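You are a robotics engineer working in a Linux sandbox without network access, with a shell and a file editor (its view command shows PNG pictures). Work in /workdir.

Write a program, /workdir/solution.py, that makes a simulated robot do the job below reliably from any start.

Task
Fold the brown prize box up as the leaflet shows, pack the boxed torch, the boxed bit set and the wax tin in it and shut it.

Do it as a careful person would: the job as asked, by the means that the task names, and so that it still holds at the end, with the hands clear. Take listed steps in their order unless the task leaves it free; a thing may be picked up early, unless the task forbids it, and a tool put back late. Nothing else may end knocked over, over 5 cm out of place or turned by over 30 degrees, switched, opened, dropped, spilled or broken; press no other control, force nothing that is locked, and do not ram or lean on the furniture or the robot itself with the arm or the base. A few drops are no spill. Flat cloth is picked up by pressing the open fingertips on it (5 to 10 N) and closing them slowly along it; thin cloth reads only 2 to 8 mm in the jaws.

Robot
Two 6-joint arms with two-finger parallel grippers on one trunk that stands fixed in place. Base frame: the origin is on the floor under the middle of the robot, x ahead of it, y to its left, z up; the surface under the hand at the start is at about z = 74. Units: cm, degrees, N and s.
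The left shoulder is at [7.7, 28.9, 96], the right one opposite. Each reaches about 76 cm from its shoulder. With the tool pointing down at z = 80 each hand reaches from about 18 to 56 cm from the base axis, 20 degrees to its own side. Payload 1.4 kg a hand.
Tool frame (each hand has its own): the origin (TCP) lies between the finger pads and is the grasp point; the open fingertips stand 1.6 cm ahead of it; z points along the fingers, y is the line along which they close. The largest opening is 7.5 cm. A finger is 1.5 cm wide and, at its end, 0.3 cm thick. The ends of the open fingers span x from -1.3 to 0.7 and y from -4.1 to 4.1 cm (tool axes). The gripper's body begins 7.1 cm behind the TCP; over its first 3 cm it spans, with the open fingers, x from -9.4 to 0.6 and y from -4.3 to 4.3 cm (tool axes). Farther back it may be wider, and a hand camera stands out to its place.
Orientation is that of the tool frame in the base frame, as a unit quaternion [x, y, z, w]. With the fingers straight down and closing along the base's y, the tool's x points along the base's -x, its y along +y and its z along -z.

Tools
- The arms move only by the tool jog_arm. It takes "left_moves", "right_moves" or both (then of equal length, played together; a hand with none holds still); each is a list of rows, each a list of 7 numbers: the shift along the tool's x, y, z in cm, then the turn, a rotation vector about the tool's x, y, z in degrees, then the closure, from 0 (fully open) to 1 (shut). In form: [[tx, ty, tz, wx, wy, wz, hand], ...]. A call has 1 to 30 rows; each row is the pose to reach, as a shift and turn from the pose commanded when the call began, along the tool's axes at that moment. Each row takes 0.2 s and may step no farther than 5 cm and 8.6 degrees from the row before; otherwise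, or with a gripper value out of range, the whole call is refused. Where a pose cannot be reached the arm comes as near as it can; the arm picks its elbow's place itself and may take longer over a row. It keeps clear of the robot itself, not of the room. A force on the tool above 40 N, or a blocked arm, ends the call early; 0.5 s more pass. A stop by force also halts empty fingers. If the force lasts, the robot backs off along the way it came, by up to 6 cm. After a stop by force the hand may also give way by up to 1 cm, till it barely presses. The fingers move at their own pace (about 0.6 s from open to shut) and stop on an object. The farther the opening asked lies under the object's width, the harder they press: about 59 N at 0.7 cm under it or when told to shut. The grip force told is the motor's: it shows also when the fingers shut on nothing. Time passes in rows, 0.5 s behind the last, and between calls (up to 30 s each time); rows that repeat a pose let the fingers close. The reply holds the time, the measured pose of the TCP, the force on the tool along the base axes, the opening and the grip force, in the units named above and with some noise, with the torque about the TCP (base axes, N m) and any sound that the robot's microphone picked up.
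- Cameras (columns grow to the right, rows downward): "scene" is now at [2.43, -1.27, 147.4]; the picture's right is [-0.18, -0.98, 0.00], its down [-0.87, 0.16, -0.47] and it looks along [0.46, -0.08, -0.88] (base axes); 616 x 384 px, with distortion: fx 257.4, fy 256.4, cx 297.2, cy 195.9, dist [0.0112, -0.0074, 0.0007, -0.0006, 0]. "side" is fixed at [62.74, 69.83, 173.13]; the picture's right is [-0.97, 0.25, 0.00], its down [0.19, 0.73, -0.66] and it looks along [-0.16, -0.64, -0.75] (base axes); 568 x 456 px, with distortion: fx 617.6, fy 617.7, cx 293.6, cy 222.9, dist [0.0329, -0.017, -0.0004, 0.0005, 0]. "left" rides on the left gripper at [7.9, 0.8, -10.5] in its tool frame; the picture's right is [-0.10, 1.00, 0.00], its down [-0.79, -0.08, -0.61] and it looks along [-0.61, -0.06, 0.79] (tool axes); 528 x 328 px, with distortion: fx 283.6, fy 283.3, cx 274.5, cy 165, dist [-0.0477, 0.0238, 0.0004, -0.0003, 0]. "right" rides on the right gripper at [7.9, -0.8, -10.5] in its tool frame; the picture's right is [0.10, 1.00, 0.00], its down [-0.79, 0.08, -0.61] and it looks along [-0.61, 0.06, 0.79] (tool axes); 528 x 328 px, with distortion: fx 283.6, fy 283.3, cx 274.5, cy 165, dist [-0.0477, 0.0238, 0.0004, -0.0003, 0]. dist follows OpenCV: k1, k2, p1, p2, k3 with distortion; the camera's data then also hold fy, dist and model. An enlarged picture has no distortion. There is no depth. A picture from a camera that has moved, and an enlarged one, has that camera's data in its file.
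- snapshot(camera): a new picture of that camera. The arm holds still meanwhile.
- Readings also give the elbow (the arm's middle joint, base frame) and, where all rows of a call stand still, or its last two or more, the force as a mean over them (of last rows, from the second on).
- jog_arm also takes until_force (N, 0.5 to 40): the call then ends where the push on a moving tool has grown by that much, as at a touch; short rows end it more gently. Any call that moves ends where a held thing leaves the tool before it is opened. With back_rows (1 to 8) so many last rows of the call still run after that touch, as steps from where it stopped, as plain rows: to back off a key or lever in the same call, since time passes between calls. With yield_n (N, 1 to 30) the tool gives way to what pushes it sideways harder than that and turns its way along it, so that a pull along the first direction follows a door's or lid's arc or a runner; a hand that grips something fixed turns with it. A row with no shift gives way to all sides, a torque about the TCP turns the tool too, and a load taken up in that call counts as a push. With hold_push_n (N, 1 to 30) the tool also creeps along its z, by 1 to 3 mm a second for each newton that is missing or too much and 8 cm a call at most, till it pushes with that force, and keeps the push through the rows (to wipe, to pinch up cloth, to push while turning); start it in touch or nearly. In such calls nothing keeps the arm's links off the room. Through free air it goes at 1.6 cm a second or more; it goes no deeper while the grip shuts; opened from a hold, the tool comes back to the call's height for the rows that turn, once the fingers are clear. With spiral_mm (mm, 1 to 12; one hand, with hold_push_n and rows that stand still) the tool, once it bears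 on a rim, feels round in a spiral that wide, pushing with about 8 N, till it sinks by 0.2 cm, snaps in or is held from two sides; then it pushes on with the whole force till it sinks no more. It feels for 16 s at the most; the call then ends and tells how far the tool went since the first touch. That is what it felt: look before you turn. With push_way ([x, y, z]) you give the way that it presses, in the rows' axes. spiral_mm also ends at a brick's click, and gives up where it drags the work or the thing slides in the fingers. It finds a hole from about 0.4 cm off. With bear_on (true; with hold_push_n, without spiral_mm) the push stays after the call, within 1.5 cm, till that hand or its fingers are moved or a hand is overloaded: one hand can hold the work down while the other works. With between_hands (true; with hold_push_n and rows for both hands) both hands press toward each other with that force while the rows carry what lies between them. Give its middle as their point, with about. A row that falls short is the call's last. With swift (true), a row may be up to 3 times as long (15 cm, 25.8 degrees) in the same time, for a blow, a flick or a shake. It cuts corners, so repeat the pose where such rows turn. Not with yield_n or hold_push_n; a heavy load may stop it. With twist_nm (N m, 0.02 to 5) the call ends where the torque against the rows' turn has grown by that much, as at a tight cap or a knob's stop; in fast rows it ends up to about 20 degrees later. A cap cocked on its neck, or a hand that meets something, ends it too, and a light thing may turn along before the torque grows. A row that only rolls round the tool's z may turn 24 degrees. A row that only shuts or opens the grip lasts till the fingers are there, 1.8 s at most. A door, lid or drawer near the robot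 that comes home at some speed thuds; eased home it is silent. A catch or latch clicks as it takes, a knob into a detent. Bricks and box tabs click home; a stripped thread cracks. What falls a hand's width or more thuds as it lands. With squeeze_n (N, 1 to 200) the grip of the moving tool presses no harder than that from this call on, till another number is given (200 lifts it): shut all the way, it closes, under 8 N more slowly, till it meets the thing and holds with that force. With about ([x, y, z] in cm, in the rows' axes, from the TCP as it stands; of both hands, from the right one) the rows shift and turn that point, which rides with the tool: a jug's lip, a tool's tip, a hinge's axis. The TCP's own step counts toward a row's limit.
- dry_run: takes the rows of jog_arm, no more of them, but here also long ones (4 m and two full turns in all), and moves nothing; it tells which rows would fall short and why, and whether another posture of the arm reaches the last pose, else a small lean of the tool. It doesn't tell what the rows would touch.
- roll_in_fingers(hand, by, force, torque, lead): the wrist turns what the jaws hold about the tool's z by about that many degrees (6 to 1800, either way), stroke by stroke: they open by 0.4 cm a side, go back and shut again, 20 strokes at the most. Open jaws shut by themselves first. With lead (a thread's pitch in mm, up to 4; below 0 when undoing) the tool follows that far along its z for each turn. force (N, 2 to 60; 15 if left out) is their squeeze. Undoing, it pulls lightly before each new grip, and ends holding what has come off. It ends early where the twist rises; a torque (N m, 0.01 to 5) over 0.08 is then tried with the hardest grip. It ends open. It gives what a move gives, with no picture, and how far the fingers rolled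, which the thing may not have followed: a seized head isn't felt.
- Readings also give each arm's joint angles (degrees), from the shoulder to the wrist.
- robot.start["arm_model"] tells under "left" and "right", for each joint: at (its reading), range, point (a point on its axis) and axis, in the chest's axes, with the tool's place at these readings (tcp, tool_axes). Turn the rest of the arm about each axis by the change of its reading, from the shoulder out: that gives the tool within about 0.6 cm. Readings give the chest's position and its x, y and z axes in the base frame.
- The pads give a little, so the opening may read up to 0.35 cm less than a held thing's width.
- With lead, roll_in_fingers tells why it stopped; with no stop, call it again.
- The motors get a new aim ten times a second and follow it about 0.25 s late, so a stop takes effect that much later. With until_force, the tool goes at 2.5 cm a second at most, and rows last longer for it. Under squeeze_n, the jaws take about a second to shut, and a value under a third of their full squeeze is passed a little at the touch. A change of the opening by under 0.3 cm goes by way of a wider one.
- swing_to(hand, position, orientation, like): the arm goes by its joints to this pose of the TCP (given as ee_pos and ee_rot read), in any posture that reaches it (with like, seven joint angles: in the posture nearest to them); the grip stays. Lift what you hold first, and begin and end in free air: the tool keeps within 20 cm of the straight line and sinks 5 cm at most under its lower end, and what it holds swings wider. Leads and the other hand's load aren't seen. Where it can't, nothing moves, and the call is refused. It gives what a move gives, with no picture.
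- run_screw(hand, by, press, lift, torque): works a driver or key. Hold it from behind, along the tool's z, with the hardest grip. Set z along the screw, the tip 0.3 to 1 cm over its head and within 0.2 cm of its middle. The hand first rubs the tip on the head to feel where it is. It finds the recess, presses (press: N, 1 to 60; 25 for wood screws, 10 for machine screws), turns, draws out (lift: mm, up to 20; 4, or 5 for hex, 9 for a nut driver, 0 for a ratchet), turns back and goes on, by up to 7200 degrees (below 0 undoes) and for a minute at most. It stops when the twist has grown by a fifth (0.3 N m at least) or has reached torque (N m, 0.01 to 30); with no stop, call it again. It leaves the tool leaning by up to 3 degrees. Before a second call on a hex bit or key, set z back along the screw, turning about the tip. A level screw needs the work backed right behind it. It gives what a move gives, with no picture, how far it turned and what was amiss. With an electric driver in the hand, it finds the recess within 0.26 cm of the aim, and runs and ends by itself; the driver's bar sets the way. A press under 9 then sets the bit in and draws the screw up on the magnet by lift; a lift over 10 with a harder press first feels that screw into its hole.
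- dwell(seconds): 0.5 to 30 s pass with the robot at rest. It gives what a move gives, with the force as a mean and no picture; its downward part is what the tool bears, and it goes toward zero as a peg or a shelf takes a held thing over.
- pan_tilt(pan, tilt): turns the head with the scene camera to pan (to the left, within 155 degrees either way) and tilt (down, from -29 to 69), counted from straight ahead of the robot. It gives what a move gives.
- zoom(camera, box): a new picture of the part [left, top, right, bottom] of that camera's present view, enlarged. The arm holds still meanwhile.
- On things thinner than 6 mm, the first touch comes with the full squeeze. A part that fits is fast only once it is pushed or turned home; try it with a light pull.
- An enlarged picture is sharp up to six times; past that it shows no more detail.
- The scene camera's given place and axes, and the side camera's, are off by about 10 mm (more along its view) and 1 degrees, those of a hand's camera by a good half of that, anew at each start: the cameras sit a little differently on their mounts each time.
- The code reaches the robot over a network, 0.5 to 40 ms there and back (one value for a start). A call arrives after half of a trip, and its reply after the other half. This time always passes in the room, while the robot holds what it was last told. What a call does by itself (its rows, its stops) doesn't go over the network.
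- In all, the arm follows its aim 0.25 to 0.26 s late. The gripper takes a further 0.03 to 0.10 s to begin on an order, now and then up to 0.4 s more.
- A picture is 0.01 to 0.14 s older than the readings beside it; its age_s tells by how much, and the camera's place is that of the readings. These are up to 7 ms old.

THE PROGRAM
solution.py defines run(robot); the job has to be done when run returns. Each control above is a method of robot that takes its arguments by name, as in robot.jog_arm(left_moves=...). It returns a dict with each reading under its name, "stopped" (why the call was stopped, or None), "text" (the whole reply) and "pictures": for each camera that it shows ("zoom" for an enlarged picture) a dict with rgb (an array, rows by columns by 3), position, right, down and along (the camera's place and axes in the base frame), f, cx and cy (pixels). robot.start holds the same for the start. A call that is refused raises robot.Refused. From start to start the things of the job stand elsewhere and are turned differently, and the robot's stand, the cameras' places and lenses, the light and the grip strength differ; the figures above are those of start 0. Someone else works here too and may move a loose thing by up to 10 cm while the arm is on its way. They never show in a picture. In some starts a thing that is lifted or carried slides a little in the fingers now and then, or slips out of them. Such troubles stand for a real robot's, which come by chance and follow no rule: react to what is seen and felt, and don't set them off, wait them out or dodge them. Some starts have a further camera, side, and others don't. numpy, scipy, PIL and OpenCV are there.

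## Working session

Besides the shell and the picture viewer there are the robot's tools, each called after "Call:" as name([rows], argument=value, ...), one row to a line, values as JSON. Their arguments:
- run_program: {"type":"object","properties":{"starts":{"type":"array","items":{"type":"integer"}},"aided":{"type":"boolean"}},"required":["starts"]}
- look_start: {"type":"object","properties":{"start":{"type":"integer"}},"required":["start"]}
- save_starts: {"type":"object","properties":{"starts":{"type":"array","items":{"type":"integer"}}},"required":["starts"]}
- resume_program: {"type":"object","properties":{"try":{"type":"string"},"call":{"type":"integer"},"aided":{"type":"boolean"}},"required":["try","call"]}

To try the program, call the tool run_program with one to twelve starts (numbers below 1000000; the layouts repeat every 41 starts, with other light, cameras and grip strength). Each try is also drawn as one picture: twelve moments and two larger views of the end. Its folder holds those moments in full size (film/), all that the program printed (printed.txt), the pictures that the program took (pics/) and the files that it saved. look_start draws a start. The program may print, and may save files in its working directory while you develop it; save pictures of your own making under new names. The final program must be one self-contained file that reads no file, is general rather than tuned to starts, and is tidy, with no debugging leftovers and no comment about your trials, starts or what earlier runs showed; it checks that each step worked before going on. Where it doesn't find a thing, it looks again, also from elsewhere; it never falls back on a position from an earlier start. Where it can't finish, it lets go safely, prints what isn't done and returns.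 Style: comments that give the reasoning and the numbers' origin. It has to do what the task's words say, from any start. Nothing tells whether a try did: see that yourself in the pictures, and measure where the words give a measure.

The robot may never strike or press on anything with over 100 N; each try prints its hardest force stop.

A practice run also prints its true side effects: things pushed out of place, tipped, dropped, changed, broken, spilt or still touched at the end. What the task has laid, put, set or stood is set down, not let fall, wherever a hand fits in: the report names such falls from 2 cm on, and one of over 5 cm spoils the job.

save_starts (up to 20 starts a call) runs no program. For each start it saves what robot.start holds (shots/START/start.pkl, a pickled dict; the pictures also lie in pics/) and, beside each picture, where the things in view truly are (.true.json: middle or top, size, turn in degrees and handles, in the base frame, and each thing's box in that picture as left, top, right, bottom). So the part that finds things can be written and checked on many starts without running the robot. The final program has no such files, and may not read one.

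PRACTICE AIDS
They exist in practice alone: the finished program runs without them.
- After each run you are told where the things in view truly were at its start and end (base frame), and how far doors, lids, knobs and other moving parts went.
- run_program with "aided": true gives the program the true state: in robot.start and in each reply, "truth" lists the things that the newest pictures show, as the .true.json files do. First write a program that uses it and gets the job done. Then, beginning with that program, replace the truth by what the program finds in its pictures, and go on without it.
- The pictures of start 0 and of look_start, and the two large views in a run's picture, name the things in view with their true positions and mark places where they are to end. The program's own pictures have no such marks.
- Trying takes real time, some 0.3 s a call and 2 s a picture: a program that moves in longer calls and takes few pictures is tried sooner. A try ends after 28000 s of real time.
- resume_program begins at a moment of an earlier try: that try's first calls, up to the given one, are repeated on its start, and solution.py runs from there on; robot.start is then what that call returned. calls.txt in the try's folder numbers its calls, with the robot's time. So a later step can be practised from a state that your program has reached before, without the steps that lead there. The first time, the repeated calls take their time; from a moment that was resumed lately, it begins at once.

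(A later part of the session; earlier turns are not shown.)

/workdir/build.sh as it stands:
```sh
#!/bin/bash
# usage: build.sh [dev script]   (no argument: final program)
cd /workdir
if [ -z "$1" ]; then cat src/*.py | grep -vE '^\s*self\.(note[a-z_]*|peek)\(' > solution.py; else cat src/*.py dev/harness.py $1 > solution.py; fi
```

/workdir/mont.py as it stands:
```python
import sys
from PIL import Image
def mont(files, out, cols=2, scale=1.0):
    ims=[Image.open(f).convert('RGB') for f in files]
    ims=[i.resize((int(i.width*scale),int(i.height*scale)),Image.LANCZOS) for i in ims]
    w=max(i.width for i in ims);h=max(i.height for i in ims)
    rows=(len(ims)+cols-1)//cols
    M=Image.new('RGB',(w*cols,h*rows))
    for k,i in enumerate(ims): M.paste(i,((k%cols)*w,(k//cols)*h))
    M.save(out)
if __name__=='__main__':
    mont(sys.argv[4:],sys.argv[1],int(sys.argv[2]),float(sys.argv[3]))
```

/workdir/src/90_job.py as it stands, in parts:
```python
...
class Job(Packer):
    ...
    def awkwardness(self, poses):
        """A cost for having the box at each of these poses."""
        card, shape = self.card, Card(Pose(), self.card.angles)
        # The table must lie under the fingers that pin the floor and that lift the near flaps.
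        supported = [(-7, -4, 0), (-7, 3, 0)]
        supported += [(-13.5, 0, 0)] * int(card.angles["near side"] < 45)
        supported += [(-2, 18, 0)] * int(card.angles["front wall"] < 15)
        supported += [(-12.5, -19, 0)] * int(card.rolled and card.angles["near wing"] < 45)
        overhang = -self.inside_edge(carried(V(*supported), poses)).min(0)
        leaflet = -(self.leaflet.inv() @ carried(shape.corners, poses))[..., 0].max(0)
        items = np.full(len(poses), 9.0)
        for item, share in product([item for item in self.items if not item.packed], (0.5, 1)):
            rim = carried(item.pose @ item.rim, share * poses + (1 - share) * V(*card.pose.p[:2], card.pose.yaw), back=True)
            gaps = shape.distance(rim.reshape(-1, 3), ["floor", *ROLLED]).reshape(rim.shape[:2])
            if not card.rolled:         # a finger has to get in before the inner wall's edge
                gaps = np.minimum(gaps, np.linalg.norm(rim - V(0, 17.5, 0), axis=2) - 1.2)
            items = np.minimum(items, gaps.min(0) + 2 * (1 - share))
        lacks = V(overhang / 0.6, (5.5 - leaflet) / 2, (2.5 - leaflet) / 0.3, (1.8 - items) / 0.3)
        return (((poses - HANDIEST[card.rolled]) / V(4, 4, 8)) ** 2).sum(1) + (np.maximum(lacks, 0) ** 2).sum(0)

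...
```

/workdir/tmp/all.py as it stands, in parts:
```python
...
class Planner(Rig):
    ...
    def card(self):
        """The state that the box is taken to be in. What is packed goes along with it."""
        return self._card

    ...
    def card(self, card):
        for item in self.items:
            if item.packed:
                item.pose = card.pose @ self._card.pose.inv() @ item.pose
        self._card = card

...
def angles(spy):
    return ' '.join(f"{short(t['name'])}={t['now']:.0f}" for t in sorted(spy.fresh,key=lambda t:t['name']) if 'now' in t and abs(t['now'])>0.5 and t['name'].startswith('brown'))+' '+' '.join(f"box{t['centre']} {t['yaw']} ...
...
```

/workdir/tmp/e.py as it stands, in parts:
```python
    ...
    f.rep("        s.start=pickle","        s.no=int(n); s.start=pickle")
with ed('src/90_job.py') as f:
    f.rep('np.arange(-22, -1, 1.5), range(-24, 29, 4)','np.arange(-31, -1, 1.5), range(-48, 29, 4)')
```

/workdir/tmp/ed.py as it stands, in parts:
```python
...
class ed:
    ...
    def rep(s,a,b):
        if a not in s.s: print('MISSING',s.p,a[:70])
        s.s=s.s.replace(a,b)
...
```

```bash
cd /workdir && cat dev/harness.py dev/x.py dev/mock3.py; cat tmp/lg.sh
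```

```text
# ================================================================== development harness
import pickle, glob, os, traceback, time as _time
np.set_printoptions(precision=2, suppress=True, linewidth=170)
import builtins
LOG=None
def print(*a,**k):
    builtins.print(*a,**{**k,"flush":True},file=LOG)
real_run=run
class Spy:
    def __init__(s, robot):
        s._r=robot; s.start=robot.start; s.Refused=robot.Refused; s.n=0; s.t=robot.start.get('time',0); s.truth={}; s.fresh=[]; s.note(robot.start)
    def note(s,r):
        s.t=r.get('time',s.t); s.last=r
        if r.get('truth'):
            s.fresh=r['truth']
            if not hasattr(s,'rich') or sum(t['name'].endswith(('side','front wall','back wall')) for t in s.fresh)>1: s.rich=s.fresh
            for t in r['truth']: s.truth[t['name']]=t
    def __getattr__(s,name):
        f=getattr(s._r,name)
        def call(**k):
            r=f(**k); s.n+=1; s.note(r)
            if name in('jog_arm','dwell','swing_to'):
                for l in r['text'].split('\n'):
                    if not l.startswith(('time','left_','right_','chest','head pan','left joints allow','right joints allow','stops so far')): print(f'  >>[{s.n}]',l[:150])
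            return r
        return call
def short(n): return ''.join(w[0] for w in n[16:].split()).upper()
def angles(spy):
    return ' '.join(f"{short(t['name'])}={t['now']:.0f}" for t in sorted(spy.fresh,key=lambda t:t['name']) if 'now' in t and abs(t['now'])>0.5 and t['name'].startswith('brown'))+' '+' '.join(f"box{t['centre']} {t['yaw']} {t['tilt']}" for t in spy.fresh if t['name']=='brown prize box')
def enc(o):
    if isinstance(o,View): return ('__obj__','View',enc({k:(v if k!='rgb' else v.shape) for k,v in vars(o).items() if k in('rgb','pose','focal','centre','dist','cast')}))
    if type(o).__module__==Pose.__module__ and hasattr(o,'__dict__'): return ('__obj__',type(o).__name__,enc(vars(o)))
    if isinstance(o,dict): return {k:enc(v) for k,v in o.items()}
    if isinstance(o,list): return [enc(v) for v in o]
    if type(o) is tuple: return tuple(enc(v) for v in o)
    if isinstance(o,np.ndarray): return o.copy()
    return o
def dec(o):
    if type(o) is tuple and len(o)==3 and isinstance(o[0],str) and o[0]=='__obj__':
        x=object.__new__(globals()[o[1]]); x.__dict__.update(dec(o[2]))
        if o[1]=='View' and type(x.rgb) is tuple: x.rgb=np.zeros(x.rgb,np.uint8)
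        return x
    if isinstance(o,dict): return {k:dec(v) for k,v in o.items()}
    if isinstance(o,list): return [dec(v) for v in o]
    if type(o) is tuple: return tuple(dec(v) for v in o)
    return o
STATES={}
def keep(job):
    r=job.robot; STATES[r.n]=dict(n=r.n,t=r.t,truth=dict(r.truth),key=[*job.arms['left'].read_pose.p,*job.arms['right'].read_pose.p],state=enc({k:v for k,v in vars(job).items() if k not in('robot','last_look')}))
def mark(job,name):
    keep(job); print(f'== {name}: call {job.robot.n} t {job.robot.t}')
def load_state(cls,robot,d):
    if isinstance(d,str): d=pickle.load(open(d,'rb'))
    job=object.__new__(cls); job.__dict__.update(dec(d['state'])); job.robot=robot; job._card=vars(job).get('card') or job._card; robot.n=d['n']; robot.truth={**d['truth'],**robot.truth}
    if 'mock' in vars(robot._r):
        for h,a in job.arms.items(): robot._r.put(h,a.commanded.p,a.commanded.R)
    return job
def state_of(run,n):
    return pickle.load(open(glob.glob(f'/workdir/runs/{run:03d}_*/states.pkl')[0],'rb'))[n]
def resume(cls,robot):
    """find the logged state that matches robot.start"""
    if 'mock' in vars(robot._r): return load_state(cls,robot,state_of(*robot._r.at))
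    key=V(*robot.start['left_ee_pos'],*robot.start['right_ee_pos'])
    for f in sorted(glob.glob('/workdir/runs/*/index.pkl'))[::-1]:
        hits=[n for n,t,k in pickle.load(open(f,'rb')) if -0.06<robot.start['time']-t<1.5 and abs(key-k).max()<0.15]
        if hits:
            print('resumed',f.split('/')[-2],hits[-1]); return load_state(cls,robot,pickle.load(open(f.replace('index','states'),'rb'))[hits[-1]])
    raise Exception('no state')
def run(robot):
    global LOG
    if not hasattr(robot,'mock') or 'mock' not in vars(robot): LOG=open('log.txt','w')
    robot=Spy(robot); t0=_time.time()
    try: script(robot)
    finally:
        pickle.dump(STATES,open('states.pkl','wb')); pickle.dump([(n,d['t'],d['key']) for n,d in STATES.items()],open('index.pkl','wb'))
        builtins.print(f'end call {robot.n} t {robot.t} cpu {_time.process_time():.0f}')
def peek(job,tag,at=(0,0,2),w=40,cam='side'):
    if cam in HANDS: job.hand_view(cam)
    elif cam in job.lenses:
        L=job.lenses[cam]; P=job.card.pose@V(*at); c=L.project(P); size=V(*L.rgb.shape[1::-1]); h=size/size[0]*w/2*L.focal[0]/(L.pose.inv()@P)[2]
        c=np.clip(c,h,size-h); im=job.robot.zoom(camera=cam,box=[float(v) for v in (*(c-h),*(c+h))])["pictures"]["zoom"]["rgb"]; cv2.imwrite(f"peek_{job.robot.n:04d}.png",cv2.putText(im[...,::-1].copy(),str(job.robot.n),(4,22),0,0.8,(0,255,255),2))
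    B=job.card.pose.inv(); keep(job)
    print(f'[{job.robot.n}]',tag,*[f"{h[0]}{(B@a.tip).p.round(1)}e{(B.R@(a.tip.p-a.target.p)).round(1)}o{a.opening:.1f}" for h,a in job.arms.items() if abs(a.aim-a.parked).max()>3 and (a.push[2]>-15 or a.opening>0.3)],brief(true_card(job.robot.truth.values()),job.card) if job.robot.truth else '')
def true_box(job):
    t=job.robot.truth['brown prize box']; return on_table(*t['centre'][:2],t['yaw']-180)
def now(job,n): return job.robot.truth['brown prize box '+n]['now']
TN=lambda n:'brown prize box '+n.replace('near','right').replace('far','left').replace('wing','lid wing')
def true_card(things,old=None):
    T={t['name']:t for t in things}; ang=dict(old.angles) if old else {}
    ang.update({n:T[TN(n)]['now'] for n in PANELS if TN(n) in T})
    c=Card(Pose(),ang); src=[];dst=[]
    for n,p in PANELS.items():
        k='brown prize box' if n=='floor' else TN(n)
        if k in T and (n in('floor','near side','far side','front wall','back wall') or TN(p.parent) in T and n in('lid','near front ear','far front ear','near back ear','far back ear')): src.append((c.frame[n]@((p.low+p.high)/2))[:2]); dst.append(T[k]['centre'][:2])
    src=np.array(src);dst=np.array(dst); a=src-src.mean(0);b=dst-dst.mean(0)
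    yaw=atan2((a[:,0]*b[:,1]-a[:,1]*b[:,0]).sum(),(a*b).sum()); p=dst.mean(0)-RZ(yaw)[:2,:2]@src.mean(0)
    return Card(on_table(*p,yaw),ang)
def brief(c,old=None): return f"({c.pose.p[0]:.1f},{c.pose.p[1]:.1f},{c.pose.yaw:.1f}) "+' '.join(f"{''.join(w[0] for w in n.split()) if 'wing' not in n else n[0]+'W'}={a:.0f}" for n,a in c.angles.items() if abs(a-(old.angles[n] if old else 0))>1.5)
VIEWS=[]
class Logged:
    def take(s,r):
        super().take(r); keep(s); return r
    @property
    def mock(s): return 'mock' in vars(s.robot._r)
    def log_view(s,v,cam):
        if not s.mock:
            keep(s); pickle.dump(dict(n=s.robot.n,cam=cam,rgb=v.rgb,focal=v.focal,centre=v.centre,dist=v.dist,p=v.pose.p,R=v.pose.R,fresh=s.robot.fresh),open(f'view_{s.robot.n:04d}.pkl','wb'))
        return v
    def head_view(s,*a,**k): return s.log_view(super().head_view(*a,**k),'scene')
    def hand_view(s,h): return s.log_view(super().hand_view(h),h)
    def peek(s,at=(0,0,3),w=36,cam='side'):
        if not s.mock: peek(s,'',at,w,cam)
    def note(s,tag,hand,*names):
        a=s.arms[hand]; print(f"{tag}:"+','.join(f"{s.robot.truth[TN(n)]['now']:.0f}" if TN(n) in s.robot.truth else '' for n in dict.fromkeys(names))+(f"/{a.opening:.1f}" if a.push[2]<-15 else 'e%.1f,%.1f'%tuple((s.card.crease[names[0]].R.T@(a.tip.p-a.target.p))[::2])),end=' ')
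    def noted(s,best):
        B=s.card.pose.inv(); print('<%.2f'%best[0],*[f"{k.hand[0]}{(B@k.stops[1][0].p)[:2].round().astype(int)}z{(-10*B.R@k.stops[1][0].R[:,2])[:2].round().astype(int)}" for k in best[1:]],end='> ')
    def note_cal(s,arm,shots,offs): print('cal',arm.name,*['%d/%.1f'%(len(o),np.sqrt(np.mean(o**2))) for o in offs],arm.errors[:9].round(1))
    def note_fit(s,m): print('fit%.0f'%m,end=' ')
    def note_gain(s,g): print('gain%.1f'%g*int(g>0.3),end=' ')
    def note_grip(s,item,seen,arm): print('grip',arm.opening,seen and (seen.p-item.pose.p)[:2].round(1),end=' ')
    def note_trouble(s,e): print('TROUBLE',type(e).__name__,str(e)[:120]); s.summary+='!'+type(e).__name__[0]; s.peek()
    def note_step(s,what,goal=None):
        keep(s); print(f'#{s.robot.n}',what.replace(' the',''),brief(Card(goal)) if goal else '',end=' ')
        s.summary+=' '+what[:2]+''.join(w[0] for w in what.split()[2:]).upper()
    summary=''
    def observe(s,*g):
        super().observe(*g); print(f'\n   => [{s.robot.n} {s.robot.t:.0f}s]',brief(s.card,g[-1]),end=' ')
        if s.robot.truth:
            c=Card(true_card(s.robot.rich,s.card).pose,true_card(s.robot.truth.values(),s.card).angles)
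            if not hasattr(s,'fix'): s.fix=s.card.pose@c.pose.inv()
            print('T',brief(Card(s.fix@c.pose,c.angles),s.card),end=' ')
        if 40<s.card.lid_turn<80: print(*[(s.card.pose.inv()@i.pose).p[:2].round(1) for i in s.items],end='')
        print(); keep(s)
def true_items(job):
    for it in job.items:
        t=job.robot.truth.get(it.name)
        if t: it.pose=job.fix@Pose(t['centre'],RZ(t['yaw']))
def upgrade(job):
    job.card=Card(job.box); job.backdrop=job.box@Pose((15.7,0,0)); job.fix=job.box@true_card(job.robot.truth.values()).pose.inv()
    job.items=[i.at(None) for i in ITEMS]; true_items(job)
    for a in job.arms.values(): a.push=np.zeros(6); a.parked=V(a.side*25,-20,112,70,0,0)
def tight(job):
    L=job.lenses['side']; uv=L.project(job.card.corners); size=V(*L.rgb.shape[1::-1])
    return [float(v) for v in (*np.clip(uv.min(0)-8,0,size),*np.clip(uv.max(0)+8,0,size))]
class Dev(Logged,Job): pass
def script(robot):
    if robot.start['time']>1:
        job=resume(Dev,robot); job.tries=Counter(); job.wary=False; job.summary=''; job.survey=lambda:None
    else: job=Dev(robot)
    try:
        job.survey(); vars(job).pop('survey',0); print('room',job.leaflet.p,job.leaflet.yaw,job.table_edge.p,job.table_edge.yaw,job.wall,job.clutter); job.work(); job.summary+=' DONE'
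    except (Trouble,robot.Refused) as e: job.summary+=' GAVE UP '+str(e); job.let_go()
    finally: builtins.print(job.summary)
MOST_TRIES=3
import sys;sys.path.insert(0,'/workdir/dev')
from mock1 import *
class P(M):
    def observe(s,*g): super().observe(*g); print(s.log,end='',flush=True); s.log=''
    def drag(s,goal): s.card=Card(goal,s.card.angles)
j=P(R(sys.argv[1])); j.log=''
j.survey(); j.items=[]
try: j.work()
except Trouble as e: print(j.log,'GAVE UP',e)
print(' cpu%.0f'%time.process_time())
#!/bin/bash
# compact log
python3 - "$@" <<'EOP'
import sys,re
t=open('/workdir/runs/%s/log.txt'%sys.argv[1]).read()
t=re.sub(r' *>>\[(\d+)\] stopped in row \d+ \((.)\w+ hand\): the (held|force)[^\n]*\n',r' {\1\2 \3}',t)
t=re.sub(r' *>>\[(\d+)\] ([^\n]*)\n',r' {\1 \2}',t)
t=re.sub(r'fit0 \n +=>','=>',t); t=re.sub(r' +',' ',t); t=re.sub(r'\[ ','[',t)
t=re.sub(r' (wt=8[2-9]|iw=9[0-7])\b','',t); t=re.sub(r'\[\d+\] [lr]\[[^(]*\([^)]*\)','P',t) if len(sys.argv)<4 else t
pat=sys.argv[2] if len(sys.argv)>2 else ''
for b in re.split(r'\n(?=#|<)',t):
    if re.search(pat,b): print(b)
EOP
```

```bash
cd /workdir && PYTHONPATH=tmp python - <<'EOF'
from ed import ed
with ed('src/90_job.py') as f:
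    f.rep('''int(card.angles["front wall"] < 15)''','''int(card.angles["front wall"] < 15 and card.angles["far front ear"] > 60)''')
EOF
cat dev/mock1.py; bash build.sh dev/x.py; OMP_NUM_THREADS=1 timeout 400 python dev/mock1.py 14
```

```text
import sys;sys.path.insert(0,'/workdir/dev')
from off import *
import time
class R:
    class Refused(Exception): pass
    def __init__(s,n):
        s.no=int(n); s.start=pickle.load(open(f'/workdir/shots/{n}/start.pkl','rb')); s.all=[t for f in glob.glob(f'/workdir/shots/{n}/pics/*.true.json') for t in json.load(open(f))['things']]; s.truth={t['name']:t for t in s.all}
class M(Job):
    T=0
    def play(s,paths,**k):
        if min(joint_margin(q) for path in paths.values() for q, *_ in path) < 1.0: raise Trouble("a pose is out of reach")
        for h,p in paths.items(): a=s.arms[h]; a.aim=a.q=p[-1][0]; a.asked_opening=p[-1][1]; a.opening=max(p[-1][1],0.25); a.push=p[-1][2]
        s.T+=0.5+0.2*max(map(len,paths.values())); s.clicked=True
    def wait(s,t): s.T+=t
    def nothing(s,*a,**k): pass
    peek=note=settle=realign=note_grip=nothing
    def dry_run(s,rows): return []
    def noted(s,b):
        if not s.rehearsing: s.log+='%s%d'%(b[1].hand[0],round(b[0]*10))
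    def note_trouble(s,e): s.log+='!'+str(e)[:12].replace(' ','_')
    def note_step(s,what,goal=None): s.wary=False; s.log+=' '+('(%.0f,%.0f,%.0f)'%(*goal.p[:2],goal.yaw) if goal else what[:2]+''.join(w[0] for w in what.split()[2:]).upper())
    def hand_view(s,h): return s.lenses[h]
    def carry(s,item,places):
        k=s.carry_stroke(item,places); s.approach({k.hand:k.stops[0]}); s.go(k.hand,k.stops[1],k.stops[0],*k.stops[2:],k.stops[-2])
        P=k.stops[-1][0]@k.stops[1][0].inv()@item.pose; item.pose=Pose((*P.p[:2],item.pose.p[2]),RZ(P.yaw)); item.packed=zone_gap(s.card.pose.inv()@item.pose@item.rim).min()>-0.8; s.log+='/%d'%len(places)
    def observe(s,*g): s.rest(*HANDS)
    def survey(s):
        s.run({hand: s.through(hand, [arm.parked], FULL_OPENING) for hand, arm in s.arms.items()})
        s.card=Card(true_box(s)); s.fix=Pose(); s.items=[i.at(None) for i in ITEMS]; true_items(s)
        T=s.robot.truth; B=T.get('steel ball'); C=s.card.corners; L=T.get('box leaflet')
        s.table_edge=on_table(*B['centre'][:2],B['yaw']+90)@Pose((-14.2,0,0)) if B else on_table(*EDGE.get(s.robot.no,(s.card.pose.p[0]-16,0,0)))
        s.leaflet=on_table(*LEAF[s.robot.no]) if s.robot.no in LEAF else on_table(*L['centre'][:2],L['yaw']+90)@Pose((-8.8,20,0)) if L else on_table(C[:,0].max()+3.5,s.card.pose.p[1]+13,0)
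        s.wall,s.clutter=min(s.along_table(s.arms['right'].foot)-17,s.along_table(C).min()-5),max(s.along_table(i.pose@i.rim).max()+3.5 for i in s.items)
EDGE={9:(18.3,-22.3,-45),21:(17.8,-23.9,-44)}; LEAF={9:(56.9,-33.3,-50),21:(57.6,-27.9,-44)}
if __name__=='__main__':
  for n in sys.argv[1:]:
    n,*E=n.split(':'); j=M(R(n)); j.log=''; t=time.time()
    for a,e in zip(j.arms.values(),E): a.errors[3]=float(e); a.errors[6]=0.35*float(e); a.errors[2]=1; n+=':'+e
    try: j.survey(); j.work()
    except Trouble as e: j.log+=' GAVE UP '+str(e)
    print(n,'e%.0f'%j.table_edge.p[0],' '.join(w for w in j.log.split() if os.environ.get('ALL') or re.search(r'[(!-]|[lr][012](?!\d)|^\D*$',w)),'T%.0f cpu%.0f'%(j.T,time.time()-t),flush=True)
14 e23 (34,-7,8)l10 T748 cpu52
```

```bash
cd /workdir && bash build.sh && python -c "import solution" && grep -n "self.note\|self.peek\|self.noted" solution.py; wc solution.py
```

```text
  2316  15799 126505 solution.py
```

Call:
run_program(starts=[22,28,29,42,51], aided=false)

```text
start 22: the program ran to its end; ended at 1415 s after 739 calls; force stops 0; side effects: none; picture: runs/089_start22/film.png
truly, at the start (base frame, cm): brown prize box middle [50.3, -11.0, 74.1], turned 168.0 degrees; boxed torch middle [42.8, 21.4, 75.3], turned -1.0 degrees; brown prize box inside top [50.3, -11.2, 74.3], turned 168.0 degrees; boxed bit set middle [55.5, 16.7, 75.0], turned 81.0 degrees; wax tin middle [41.5, 10.9, 75.0], turned -85.0 degrees; thumb nut middle [35.2, 45.5, 74.6], turned -90.0 degrees; brown prize box right side middle [39.8, -8.7, 74.1], turned to 0.0 degrees (shut 90.0, open 0.0); brown prize box right back ear middle [37.8, -18.2, 74.1], turned to 0.0 degrees (shut 90.0, open 0.0); steel ball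 middle [42.3, 44.0, 75.9], turned -90.0 degrees; thumb nut middle [35.2, 39.5, 74.6], turned -90.0 degrees; steel ball middle [42.3, 40.0, 75.9], turned -90.0 degrees; brown prize box right front ear middle [41.9, 0.9, 74.1], turned to -0.0 degrees (shut 90.0, open 0.0); teal cell middle [46.5, 42.2, 75.7], turned -90.0 degrees; steel ball middle [42.3, 36.0, 75.9], turned -90.0 degrees; brown prize box right lid wing middle [36.7, -27.7, 74.1], turned to 0.0 degrees (shut 90.0, open 0.0); brown prize box back wall middle [48.2, -20.5, 74.1], turned to -0.0 degrees (shut 90.0, open 0.0)
truly, at the end (base frame, cm): brown prize box middle [39.0, -0.9, 74.1], turned -163.0 degrees; boxed torch middle [36.9, 1.2, 75.6], turned -148.0 degrees; brown prize box inside top [39.0, -1.1, 74.3], turned -163.0 degrees; boxed bit set middle [41.8, -3.7, 75.3], turned 32.0 degrees; wax tin middle [36.1, -6.8, 75.3], turned -39.0 degrees; thumb nut middle [35.2, 39.5, 74.6], turned -90.0 degrees; brown prize box right lid wing middle [33.8, -14.6, 84.7], turned to 60.0 degrees (shut 90.0, open 0.0); thumb nut middle [35.2, 45.5, 74.6], turned -90.0 degrees; brown prize box lid flap middle [42.9, -14.0, 91.5], turned to 80.8 degrees (shut 90.0, open 0.0); steel ball middle [42.3, 36.0, 75.9], turned -90.0 degrees; steel ball middle [42.3, 32.0, 75.9], turned -90.0 degrees; steel ball middle [42.3, 40.0, 75.9], turned -90.0 degrees; steel ball middle [42.3, 44.0, 75.9], turned -90.0 degrees; teal cell middle [46.5, 33.8, 75.7], turned -90.0 degrees; teal cell middle [46.5, 42.2, 75.7], turned -90.0 degrees; brown prize box lid middle [42.7, -13.1, 84.0], turned to 23.4 degrees (shut 90.0, open 0.0)
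truly, parts that move: brown prize box right side turns from 90 (shut) to 0 (open) degrees: 0 at the start, 0 to 135.6 on the way, 89.2 at the end; brown prize box right back ear turns from 90 (shut) to 0 (open) degrees: 0 at the start, -1.6 to 158.6 on the way, 91 at the end; brown prize box right front ear turns from 90 (shut) to 0 (open) degrees: -0 at the start, -1.6 to 143.9 on the way, 89.5 at the end; brown prize box right lid wing turns from 90 (shut) to 0 (open) degrees: 0 at the start, 0 to 105.8 on the way, 60 at the end; brown prize box back wall turns from 90 (shut) to 0 (open) degrees: -0 at the start, -0.5 to 90.7 on the way, 89.5 at the end; brown prize box lid flap turns from 90 (shut) to 0 (open) degrees: -0 at the start, -0 to 141.2 on the way, 80.8 at the end; brown prize box lid turns from 90 (shut) to 0 (open) degrees: 0 at the start, -1.6 to 45.6 on the way, 23.4 at the end; brown prize box front wall turns from 90 (shut) to 0 (open) degrees: -0 at the start, -0.1 to 91.7 on the way, 89.3 at the end
Not done, the box is not folded, packed and shut: could not shut the lid: a wing caught on its side.

start 28: the program ran to its end; ended at 1274 s after 622 calls; force stops 0; side effects: none; picture: runs/089_start28/film.png
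truly, at the start (base frame, cm): brown prize box middle [51.7, -14.2, 74.1], turned 171.0 degrees; boxed torch middle [63.4, 11.4, 75.3], turned 105.0 degrees; brown prize box inside top [51.7, -14.3, 74.3], turned 171.0 degrees; boxed bit set middle [52.1, 18.7, 75.0], turned 115.0 degrees; wax tin middle [47.5, 9.6, 75.0], turned -151.0 degrees; brown prize box right side middle [41.2, -12.5, 74.1], turned to 0.0 degrees (shut 90.0, open 0.0); brown prize box right back ear middle [39.7, -22.1, 74.1], turned to 0.0 degrees (shut 90.0, open 0.0); thumb nut middle [45.2, 40.5, 74.6], turned -90.0 degrees; brown prize box right front ear middle [42.7, -2.7, 74.1], turned to -0.0 degrees (shut 90.0, open 0.0); brown prize box right lid wing middle [39.1, -31.6, 74.1], turned to 0.0 degrees (shut 90.0, open 0.0); thumb nut middle [45.2, 34.5, 74.6], turned -90.0 degrees; steel ball middle [52.3, 39.0, 75.9], turned -90.0 degrees; brown prize box back wall middle [50.2, -23.8, 74.1], turned to -0.0 degrees (shut 90.0, open 0.0); steel ball middle [52.3, 35.0, 75.9], turned -90.0 degrees; brown prize box front wall middle [53.3, -4.6, 74.1], turned to -0.0 degrees (shut 90.0, open 0.0); brown prize box wall top middle [53.6, -2.2, 74.1], turned to -0.0 degrees (shut 90.0, open 0.0)
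truly, at the end (base frame, cm): brown prize box middle [45.3, -6.8, 74.1], turned -166.0 degrees; boxed torch middle [45.3, -4.5, 75.6], turned 179.0 degrees; brown prize box inside top [45.4, -7.0, 74.3], turned -166.0 degrees; boxed bit set middle [42.0, -10.7, 75.3], turned 104.0 degrees; wax tin middle [49.1, -10.8, 75.3], turned 136.0 degrees; thumb nut middle [45.2, 34.5, 74.6], turned -90.0 degrees; thumb nut middle [45.2, 40.5, 74.6], turned -90.0 degrees; brown prize box right back ear middle [41.0, -15.5, 76.2], turned to 89.7 degrees (shut 90.0, open 0.0); steel ball middle [52.3, 35.0, 75.9], turned -90.0 degrees; steel ball middle [52.3, 39.0, 75.9], turned -90.0 degrees; steel ball middle [52.3, 31.0, 75.9], turned -90.0 degrees; steel ball middle [52.3, 27.0, 75.9], turned -90.0 degrees; brown prize box right lid wing middle [37.4, -9.1, 76.4], turned to 87.3 degrees (shut 90.0, open 0.0); brown prize box right side middle [36.9, -8.9, 76.2], turned to 89.6 degrees (shut 90.0, open 0.0); brown prize box back wall middle [47.2, -14.2, 76.2], turned to 90.3 degrees (shut 90.0, open 0.0); teal cell middle [56.5, 37.2, 75.7], turned -90.0 degrees
truly, parts that move: brown prize box right side turns from 90 (shut) to 0 (open) degrees: 0 at the start, 0 to 136.7 on the way, 89.6 at the end; brown prize box right back ear turns from 90 (shut) to 0 (open) degrees: 0 at the start, -3.2 to 149 on the way, 89.7 at the end; brown prize box right front ear turns from 90 (shut) to 0 (open) degrees: -0 at the start, -3.1 to 143.1 on the way, 89.5 at the end; brown prize box right lid wing turns from 90 (shut) to 0 (open) degrees: 0 at the start, 0 to 117.3 on the way, 87.3 at the end; brown prize box back wall turns from 90 (shut) to 0 (open) degrees: -0 at the start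, -1.1 to 90.7 on the way, 90.3 at the end; brown prize box front wall turns from 90 (shut) to 0 (open) degrees: -0 at the start, -0.1 to 92.2 on the way, 89.3 at the end; brown prize box wall top turns from 90 (shut) to 0 (open) degrees: -0 at the start, -0.3 to 87.9 on the way, 85.4 at the end; brown prize box lid flap turns from 90 (shut) to 0 (open) degrees: 0 at the start, 0 to 141.1 on the way, 88 at the end

start 29: the program ran to its end; ended at 1120 s after 567 calls; force stops 0; side effects: prize torch on the floor; prize torch was dropped, not set down; boxed torch was let fall 99 cm into its place; picture: runs/089_start29/film.png
truly, at the start (base frame, cm): brown prize box middle [49.6, -19.4, 74.1], turned 150.0 degrees; boxed torch middle [65.6, 5.3, 75.3], turned -149.0 degrees; brown prize box inside top [49.5, -19.6, 74.3], turned 150.0 degrees; boxed bit set middle [51.4, 5.2, 75.0], turned -19.0 degrees; wax tin middle [39.6, 7.7, 75.0], turned 117.0 degrees; steel ball middle [47.3, 22.0, 75.9], turned -90.0 degrees; brown prize box right front ear middle [45.3, -5.5, 74.1], turned to -0.0 degrees (shut 90.0, open 0.0); brown prize box right back ear middle [35.5, -22.3, 74.1], turned to 0.0 degrees (shut 90.0, open 0.0); steel ball middle [47.3, 26.0, 75.9], turned -90.0 degrees; thumb nut middle [40.2, 29.5, 74.6], turned -90.0 degrees; brown prize box right side middle [40.3, -14.0, 74.1], turned to 0.0 degrees (shut 90.0, open 0.0); teal cell middle [51.5, 23.8, 75.7], turned -90.0 degrees; brown prize box right lid wing middle [31.4, -31.1, 74.1], turned to 0.0 degrees (shut 90.0, open 0.0); steel ball middle [47.3, 30.0, 75.9], turned -90.0 degrees; brown prize box back wall middle [44.6, -27.8, 74.1], turned to -0.0 degrees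 (shut 90.0, open 0.0); thumb nut middle [40.2, 35.5, 74.6], turned -90.0 degrees
truly, at the end (base frame, cm): brown prize box middle [41.1, -7.2, 74.1], turned -167.0 degrees; boxed torch middle [27.4, 41.7, 1.3], turned -143.0 degrees; brown prize box inside top [41.1, -7.4, 74.3], turned -167.0 degrees; boxed bit set middle [51.4, 5.2, 75.0], turned -19.0 degrees; wax tin middle [39.6, 7.7, 75.0], turned 117.0 degrees; brown prize box right lid wing middle [35.8, -24.1, 82.9], turned to 65.7 degrees (shut 90.0, open 0.0); brown prize box lid flap middle [45.5, -27.1, 88.0], turned to 76.3 degrees (shut 90.0, open 0.0); thumb nut middle [40.2, 35.5, 74.6], turned -90.0 degrees; brown prize box lid middle [44.6, -22.9, 81.7], turned to 4.5 degrees (shut 90.0, open 0.0); thumb nut middle [40.2, 29.5, 74.6], turned -90.0 degrees; steel ball middle [47.3, 34.0, 75.9], turned -90.0 degrees; steel ball middle [47.3, 30.0, 75.9], turned -90.0 degrees; brown prize box right back ear middle [36.5, -15.9, 76.2], turned to 86.6 degrees (shut 90.0, open 0.0); steel ball middle [47.3, 26.0, 75.9], turned -90.0 degrees; steel ball middle [47.3, 22.0, 75.9], turned -90.0 degrees; teal cell middle [51.5, 32.2, 75.7], turned -90.0 degrees
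truly, parts that move: brown prize box right front ear turns from 90 (shut) to 0 (open) degrees: -0 at the start, -0 to 143.6 on the way, 89.5 at the end; brown prize box right back ear turns from 90 (shut) to 0 (open) degrees: 0 at the start, 0 to 150 on the way, 86.6 at the end; brown prize box right side turns from 90 (shut) to 0 (open) degrees: 0 at the start, 0 to 129 on the way, 90.2 at the end; brown prize box right lid wing turns from 90 (shut) to 0 (open) degrees: 0 at the start, 0 to 115.9 on the way, 65.7 at the end; brown prize box back wall turns from 90 (shut) to 0 (open) degrees: -0 at the start, -0.7 to 90.7 on the way, 39 at the end; brown prize box lid flap turns from 90 (shut) to 0 (open) degrees: 0 at the start, 0 to 133.5 on the way, 76.3 at the end; brown prize box lid turns from 90 (shut) to 0 (open) degrees: -0 at the start, -0.6 to 18 on the way, 4.5 at the end; brown prize box left lid wing turns from 90 (shut) to 0 (open) degrees: 0 at the start, 0 to 135.1 on the way, 77.3 at the end
Not done, the box is not folded, packed and shut: the boxed torch was not found.

start 42: the program ran to its end; ended at 1241 s after 622 calls; force stops 0; side effects: none; picture: runs/089_start42/film.png
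truly, at the start (base frame, cm): brown prize box middle [50.6, -4.4, 74.1], turned 169.0 degrees; boxed torch middle [43.5, 27.8, 75.3], turned 159.0 degrees; brown prize box inside top [50.5, -4.6, 74.3], turned 169.0 degrees; boxed bit set middle [41.0, 17.2, 75.0], turned 133.0 degrees; wax tin middle [53.1, 16.5, 75.0], turned 89.0 degrees; brown prize box right front ear middle [42.1, 7.4, 74.1], turned to -0.0 degrees (shut 90.0, open 0.0); brown prize box right back ear middle [38.2, -11.8, 74.1], turned to 0.0 degrees (shut 90.0, open 0.0); steel ball middle [47.3, 37.0, 75.9], turned -90.0 degrees; brown prize box right side middle [40.1, -2.3, 74.1], turned to 0.0 degrees (shut 90.0, open 0.0); brown prize box inner wall middle [53.4, 9.7, 74.1], turned to 0.0 degrees (shut 90.0, open 0.0); brown prize box wall top middle [53.0, 7.4, 74.1], turned to 0.0 degrees (shut 90.0, open 0.0); brown prize box right lid wing middle [37.2, -21.3, 74.1], turned to 0.0 degrees (shut 90.0, open 0.0); brown prize box front wall middle [52.5, 5.1, 74.1], turned to -0.0 degrees (shut 90.0, open 0.0); steel ball middle [47.3, 41.0, 75.9], turned -90.0 degrees; teal cell middle [51.5, 38.8, 75.7], turned -90.0 degrees; thumb nut middle [40.2, 44.5, 74.6], turned -90.0 degrees
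truly, at the end (base frame, cm): brown prize box middle [40.6, -4.1, 74.1], turned -171.0 degrees; boxed torch middle [37.9, -0.8, 75.6], turned -170.0 degrees; brown prize box inside top [40.6, -4.3, 74.3], turned -171.0 degrees; boxed bit set middle [43.6, -6.1, 75.3], turned 114.0 degrees; wax tin middle [36.1, -8.5, 75.3], turned 56.0 degrees; thumb nut middle [40.2, 44.5, 74.6], turned -90.0 degrees; thumb nut middle [40.2, 50.5, 74.6], turned -90.0 degrees; steel ball middle [47.3, 37.0, 75.9], turned -90.0 degrees; steel ball middle [47.3, 41.0, 75.9], turned -90.0 degrees; steel ball middle [47.3, 45.0, 75.9], turned -90.0 degrees; brown prize box right back ear middle [35.5, -12.4, 76.2], turned to 89.6 degrees (shut 90.0, open 0.0); steel ball middle [47.3, 49.0, 75.9], turned -90.0 degrees; teal cell middle [51.5, 38.8, 75.7], turned -90.0 degrees; teal cell middle [51.5, 47.2, 75.7], turned -90.0 degrees; brown prize box back wall middle [41.8, -11.7, 76.2], turned to 90.1 degrees (shut 90.0, open 0.0); brown prize box right lid wing middle [32.4, -5.7, 76.4], turned to 87.3 degrees (shut 90.0, open 0.0)
truly, parts that move: brown prize box right front ear turns from 90 (shut) to 0 (open) degrees: -0 at the start, -3.4 to 145 on the way, 89.5 at the end; brown prize box right back ear turns from 90 (shut) to 0 (open) degrees: 0 at the start, -3.6 to 147 on the way, 89.6 at the end; brown prize box right side turns from 90 (shut) to 0 (open) degrees: 0 at the start, 0 to 137 on the way, 89.3 at the end; brown prize box inner wall turns from 90 (shut) to 0 (open) degrees: 0 at the start, -0.2 to 121.8 on the way, 94.5 at the end; brown prize box wall top turns from 90 (shut) to 0 (open) degrees: 0 at the start, -0.3 to 87.2 on the way, 84.5 at the end; brown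 prize box right lid wing turns from 90 (shut) to 0 (open) degrees: 0 at the start, 0 to 116.5 on the way, 87.3 at the end; brown prize box front wall turns from 90 (shut) to 0 (open) degrees: -0 at the start, -0.3 to 91.1 on the way, 89.3 at the end; brown prize box lid flap turns from 90 (shut) to 0 (open) degrees: 0 at the start, 0 to 141.3 on the way, 87.7 at the end

start 51: the program ran to its end; ended at 1248 s after 734 calls; force stops 0; side effects: none; picture: runs/089_start51/film.png
truly, at the start (base frame, cm): brown prize box middle [43.9, -12.5, 74.1], turned -163.0 degrees; boxed torch middle [42.1, 11.4, 75.3], turned 2.0 degrees; brown prize box inside top [44.0, -12.6, 74.3], turned -163.0 degrees; boxed bit set middle [53.3, 21.5, 75.0], turned 78.0 degrees; wax tin middle [54.4, 10.0, 75.0], turned -104.0 degrees; brown prize box right front ear middle [30.8, -6.2, 74.1], turned to -0.0 degrees (shut 90.0, open 0.0); brown prize box right side middle [33.7, -15.7, 74.1], turned to 0.0 degrees (shut 90.0, open 0.0); brown prize box front wall middle [41.0, -3.2, 74.1], turned to -0.0 degrees (shut 90.0, open 0.0); brown prize box wall top middle [40.3, -0.9, 74.1], turned to 0.0 degrees (shut 90.0, open 0.0); brown prize box inner wall middle [39.6, 1.4, 74.1], turned to 0.0 degrees (shut 90.0, open 0.0); brown prize box right back ear middle [36.6, -24.9, 74.1], turned to 0.0 degrees (shut 90.0, open 0.0); brown prize box back wall middle [46.8, -21.7, 74.1], turned to -0.0 degrees (shut 90.0, open 0.0); brown prize box left front ear middle [51.2, 0.2, 74.1], turned to -0.0 degrees (shut 90.0, open 0.0); brown prize box left side middle [54.2, -9.2, 74.1], turned to 0.0 degrees (shut 90.0, open 0.0); steel ball middle [42.3,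 32.0, 75.9], turned -90.0 degrees; brown prize box right lid wing middle [40.4, -33.7, 74.1], turned to 0.0 degrees (shut 90.0, open 0.0)
truly, at the end (base frame, cm): brown prize box middle [34.2, -5.6, 74.1], turned -166.0 degrees; boxed torch middle [36.6, -9.0, 75.6], turned -155.0 degrees; brown prize box inside top [34.2, -5.7, 74.3], turned -166.0 degrees; boxed bit set middle [30.7, -3.9, 75.3], turned 16.0 degrees; wax tin middle [38.0, -1.8, 75.3], turned 46.0 degrees; thumb nut middle [35.2, 39.5, 74.6], turned -90.0 degrees; thumb nut middle [35.2, 45.5, 74.6], turned -90.0 degrees; steel ball middle [42.3, 36.0, 75.9], turned -90.0 degrees; steel ball middle [42.3, 40.0, 75.9], turned -90.0 degrees; steel ball middle [42.3, 44.0, 75.9], turned -90.0 degrees; teal cell middle [46.5, 33.8, 75.7], turned -90.0 degrees; brown prize box right back ear middle [29.8, -14.1, 76.2], turned to 92.2 degrees (shut 90.0, open 0.0); teal cell middle [46.5, 42.2, 75.7], turned -90.0 degrees; brown prize box back wall middle [36.0, -13.0, 76.2], turned to 90.7 degrees (shut 90.0, open 0.0); control board middle [51.4, 38.0, 76.8], turned -90.0 degrees; parts rest middle [50.5, 38.0, 74.8], turned -90.0 degrees
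truly, parts that move: brown prize box right front ear turns from 90 (shut) to 0 (open) degrees: -0 at the start, -1.9 to 144.5 on the way, 89.5 at the end; brown prize box right side turns from 90 (shut) to 0 (open) degrees: 0 at the start, 0 to 135.9 on the way, 88.8 at the end; brown prize box front wall turns from 90 (shut) to 0 (open) degrees: -0 at the start, -0 to 91.3 on the way, 89.3 at the end; brown prize box wall top turns from 90 (shut) to 0 (open) degrees: 0 at the start, -0.2 to 81.8 on the way, 81 at the end; brown prize box inner wall turns from 90 (shut) to 0 (open) degrees: 0 at the start, -1.2 to 121.4 on the way, 97.8 at the end; brown prize box right back ear turns from 90 (shut) to 0 (open) degrees: 0 at the start, -2 to 149.5 on the way, 92.2 at the end; brown prize box back wall turns from 90 (shut) to 0 (open) degrees: -0 at the start, -0.7 to 90.7 on the way, 90.7 at the end; brown prize box left front ear turns from 90 (shut) to 0 (open) degrees: -0 at the start, -16.8 to 150.3 on the way, 89.5 at the end
```

View /workdir/runs/089_start29/film.png

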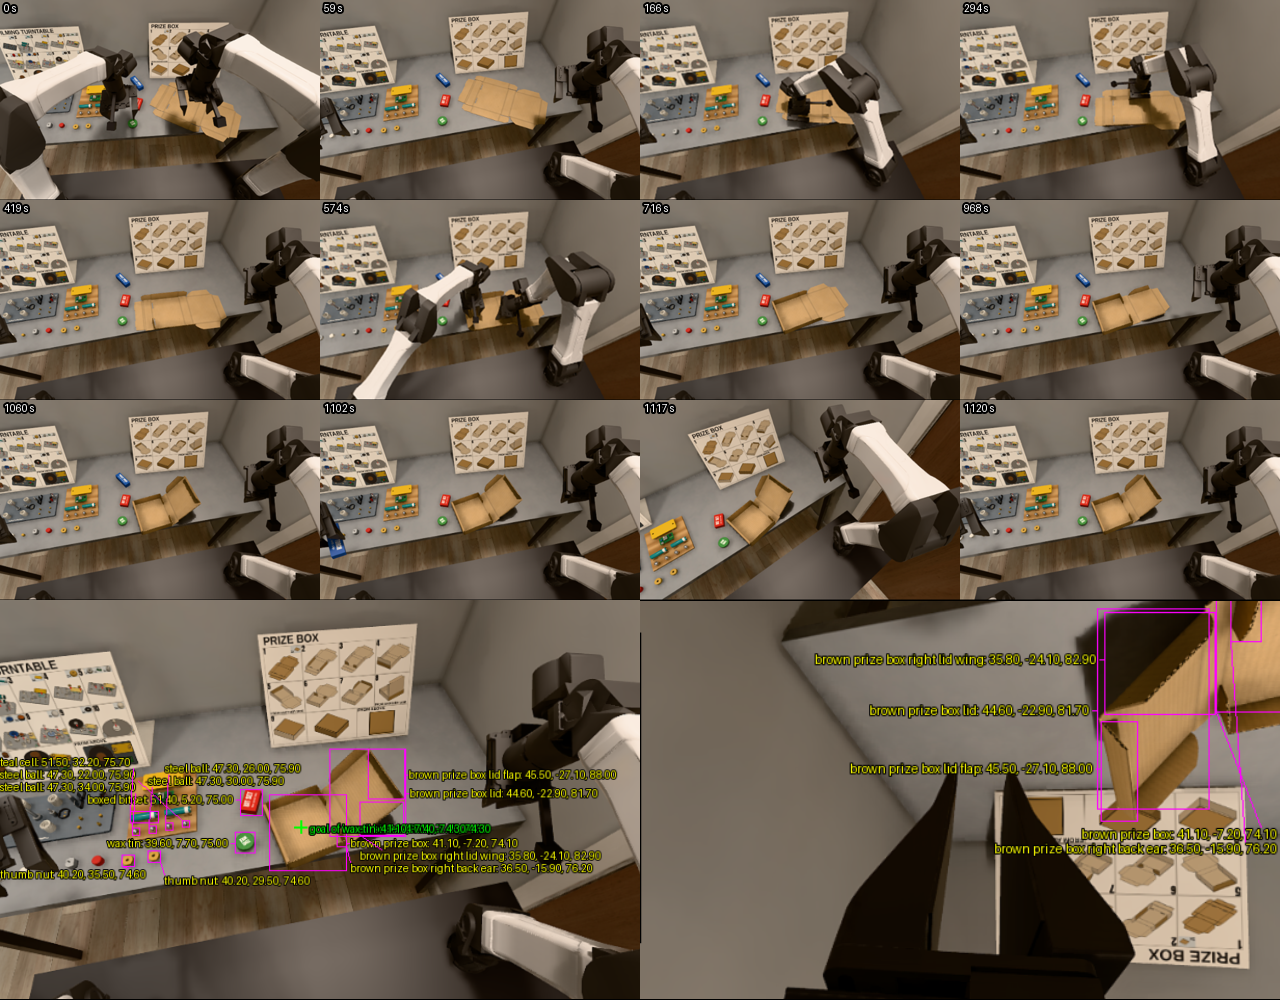

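```bash
cd /workdir; ls runs/089_start29 runs/089_start29/pics | tail -40 | tr '\n' ' '; tail -42 runs/089_start29/calls.txt | cut -c1-150
```

```text
565_zoom.json 565_zoom.png 566_left.json 566_left.png 573_zoom.json 573_zoom.png 575_scene.json 575_scene.png 576_zoom.json 576_zoom.png 577_scene.json 577_scene.png 581_zoom.json 581_zoom.png 584_zoom.json 584_zoom.png 585_scene.json 585_scene.png 588_zoom.json 588_zoom.png 589_left.json 589_left.png 593_zoom.json 593_zoom.png 594_scene.json 594_scene.png 596_scene.json 596_scene.png 598_scene.json 598_scene.png 600_scene.json 600_scene.png 602_scene.json 602_scene.png 604_scene.json 604_scene.png 605_left.json 605_left.png 606_right.json 606_right.png 526 1066.0 s zoom
527 1066.1 s snapshot
528 1067.6 s jog_arm
529 1070.0 s jog_arm
530 1074.2 s jog_arm
531 1075.7 s jog_arm
532 1077.5 s jog_arm
533 1081.8 s jog_arm
534 1081.8 s zoom
535 1083.5 s pan_tilt
536 1083.5 s snapshot
537 1083.8 s zoom
538 1084.5 s snapshot
539 1085.9 s dry_run
540 1085.9 s dry_run
541 1091.0 s jog_arm
542 1091.0 s zoom
543 1096.9 s jog_arm
544 1101.1 s jog_arm
545 1101.1 s zoom
546 1101.8 s snapshot
547 1103.0 s dry_run
548 1105.5 s jog_arm
549 1105.5 s zoom
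550 1105.6 s snapshot
551 1107.1 s jog_arm
552 1108.9 s jog_arm
553 1111.2 s jog_arm
554 1111.2 s zoom
555 1112.0 s snapshot
556 1113.7 s pan_tilt
557 1113.7 s snapshot
558 1115.0 s pan_tilt
559 1115.0 s snapshot
560 1116.7 s pan_tilt
561 1116.7 s snapshot
562 1118.0 s pan_tilt
563 1118.0 s snapshot
564 1119.6 s pan_tilt
565 1119.7 s snapshot
566 1119.8 s snapshot
567 1119.8 s snapshot
```

```bash
cd /workdir && ls runs/089_start29/pics | grep png | tail -26 | tr '\n' ' '; P=runs/089_start29/pics; python mont.py tmp/o.png 4 0.55 $P/565_zoom.png $P/566_left.png $P/573_zoom.png $P/575_scene.png $P/576_zoom.png $P/577_scene.png $P/581_zoom.png $P/584_zoom.png $P/585_scene.png $P/588_zoom.png $P/589_left.png $P/594_scene.png; ls runs/089_start29
```

```text
537_zoom.png 544_zoom.png 545_scene.png 548_zoom.png 561_zoom.png 562_scene.png 565_zoom.png 566_left.png 573_zoom.png 575_scene.png 576_zoom.png 577_scene.png 581_zoom.png 584_zoom.png 585_scene.png 588_zoom.png 589_left.png 593_zoom.png 594_scene.png 596_scene.png 598_scene.png 600_scene.png 602_scene.png 604_scene.png 605_left.png 606_right.png calls.txt
film
film.png
pics
printed.txt
solution.py
```

View /workdir/tmp/o.png

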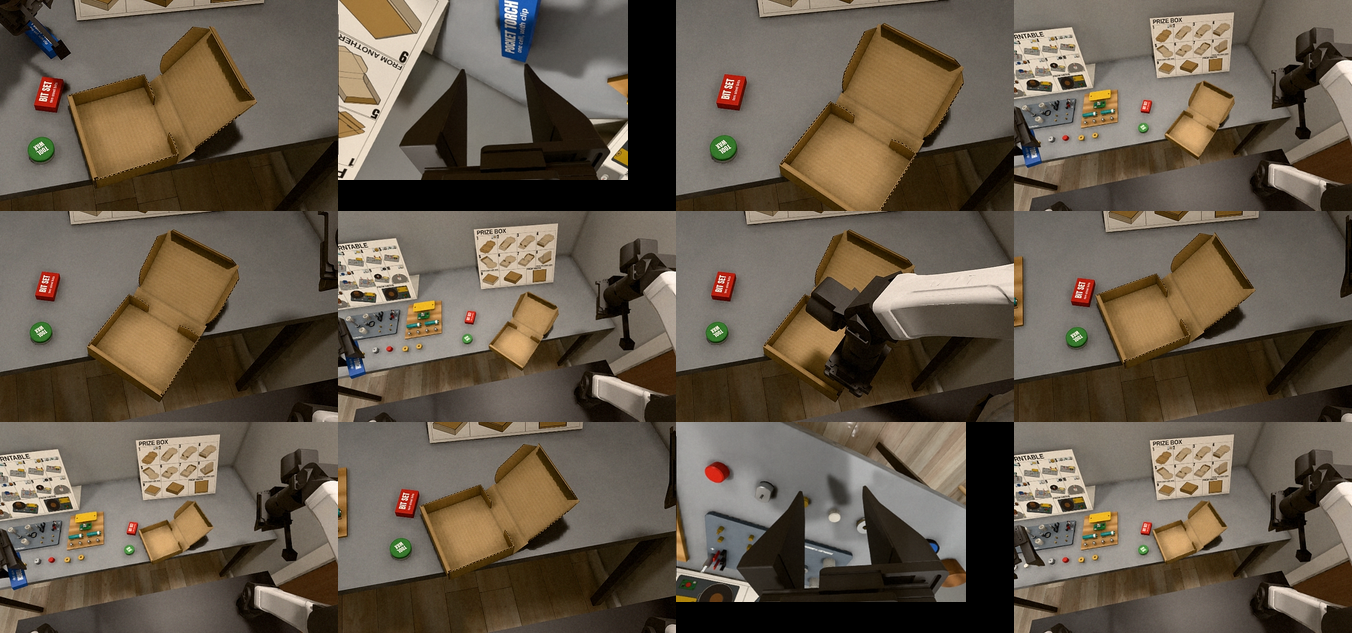

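```bash
cd /workdir && P=runs/089_start22/pics; ls $P | grep png | tail -32 | tr '\n' ' '; python mont.py tmp/o.png 4 0.55 $(ls $P/*zoom.png | tail -16)
```

```text
575_scene.png 578_left.png 585_zoom.png 586_scene.png 589_zoom.png 590_left.png 597_zoom.png 598_scene.png 602_zoom.png 624_zoom.png 625_scene.png 629_zoom.png 651_zoom.png 652_scene.png 657_zoom.png 660_zoom.png 661_scene.png 665_zoom.png 687_zoom.png 688_scene.png 692_zoom.png 714_zoom.png 715_scene.png 720_zoom.png 723_zoom.png 724_scene.png 728_zoom.png 750_zoom.png 751_scene.png 755_zoom.png 777_zoom.png 778_scene.png 
```

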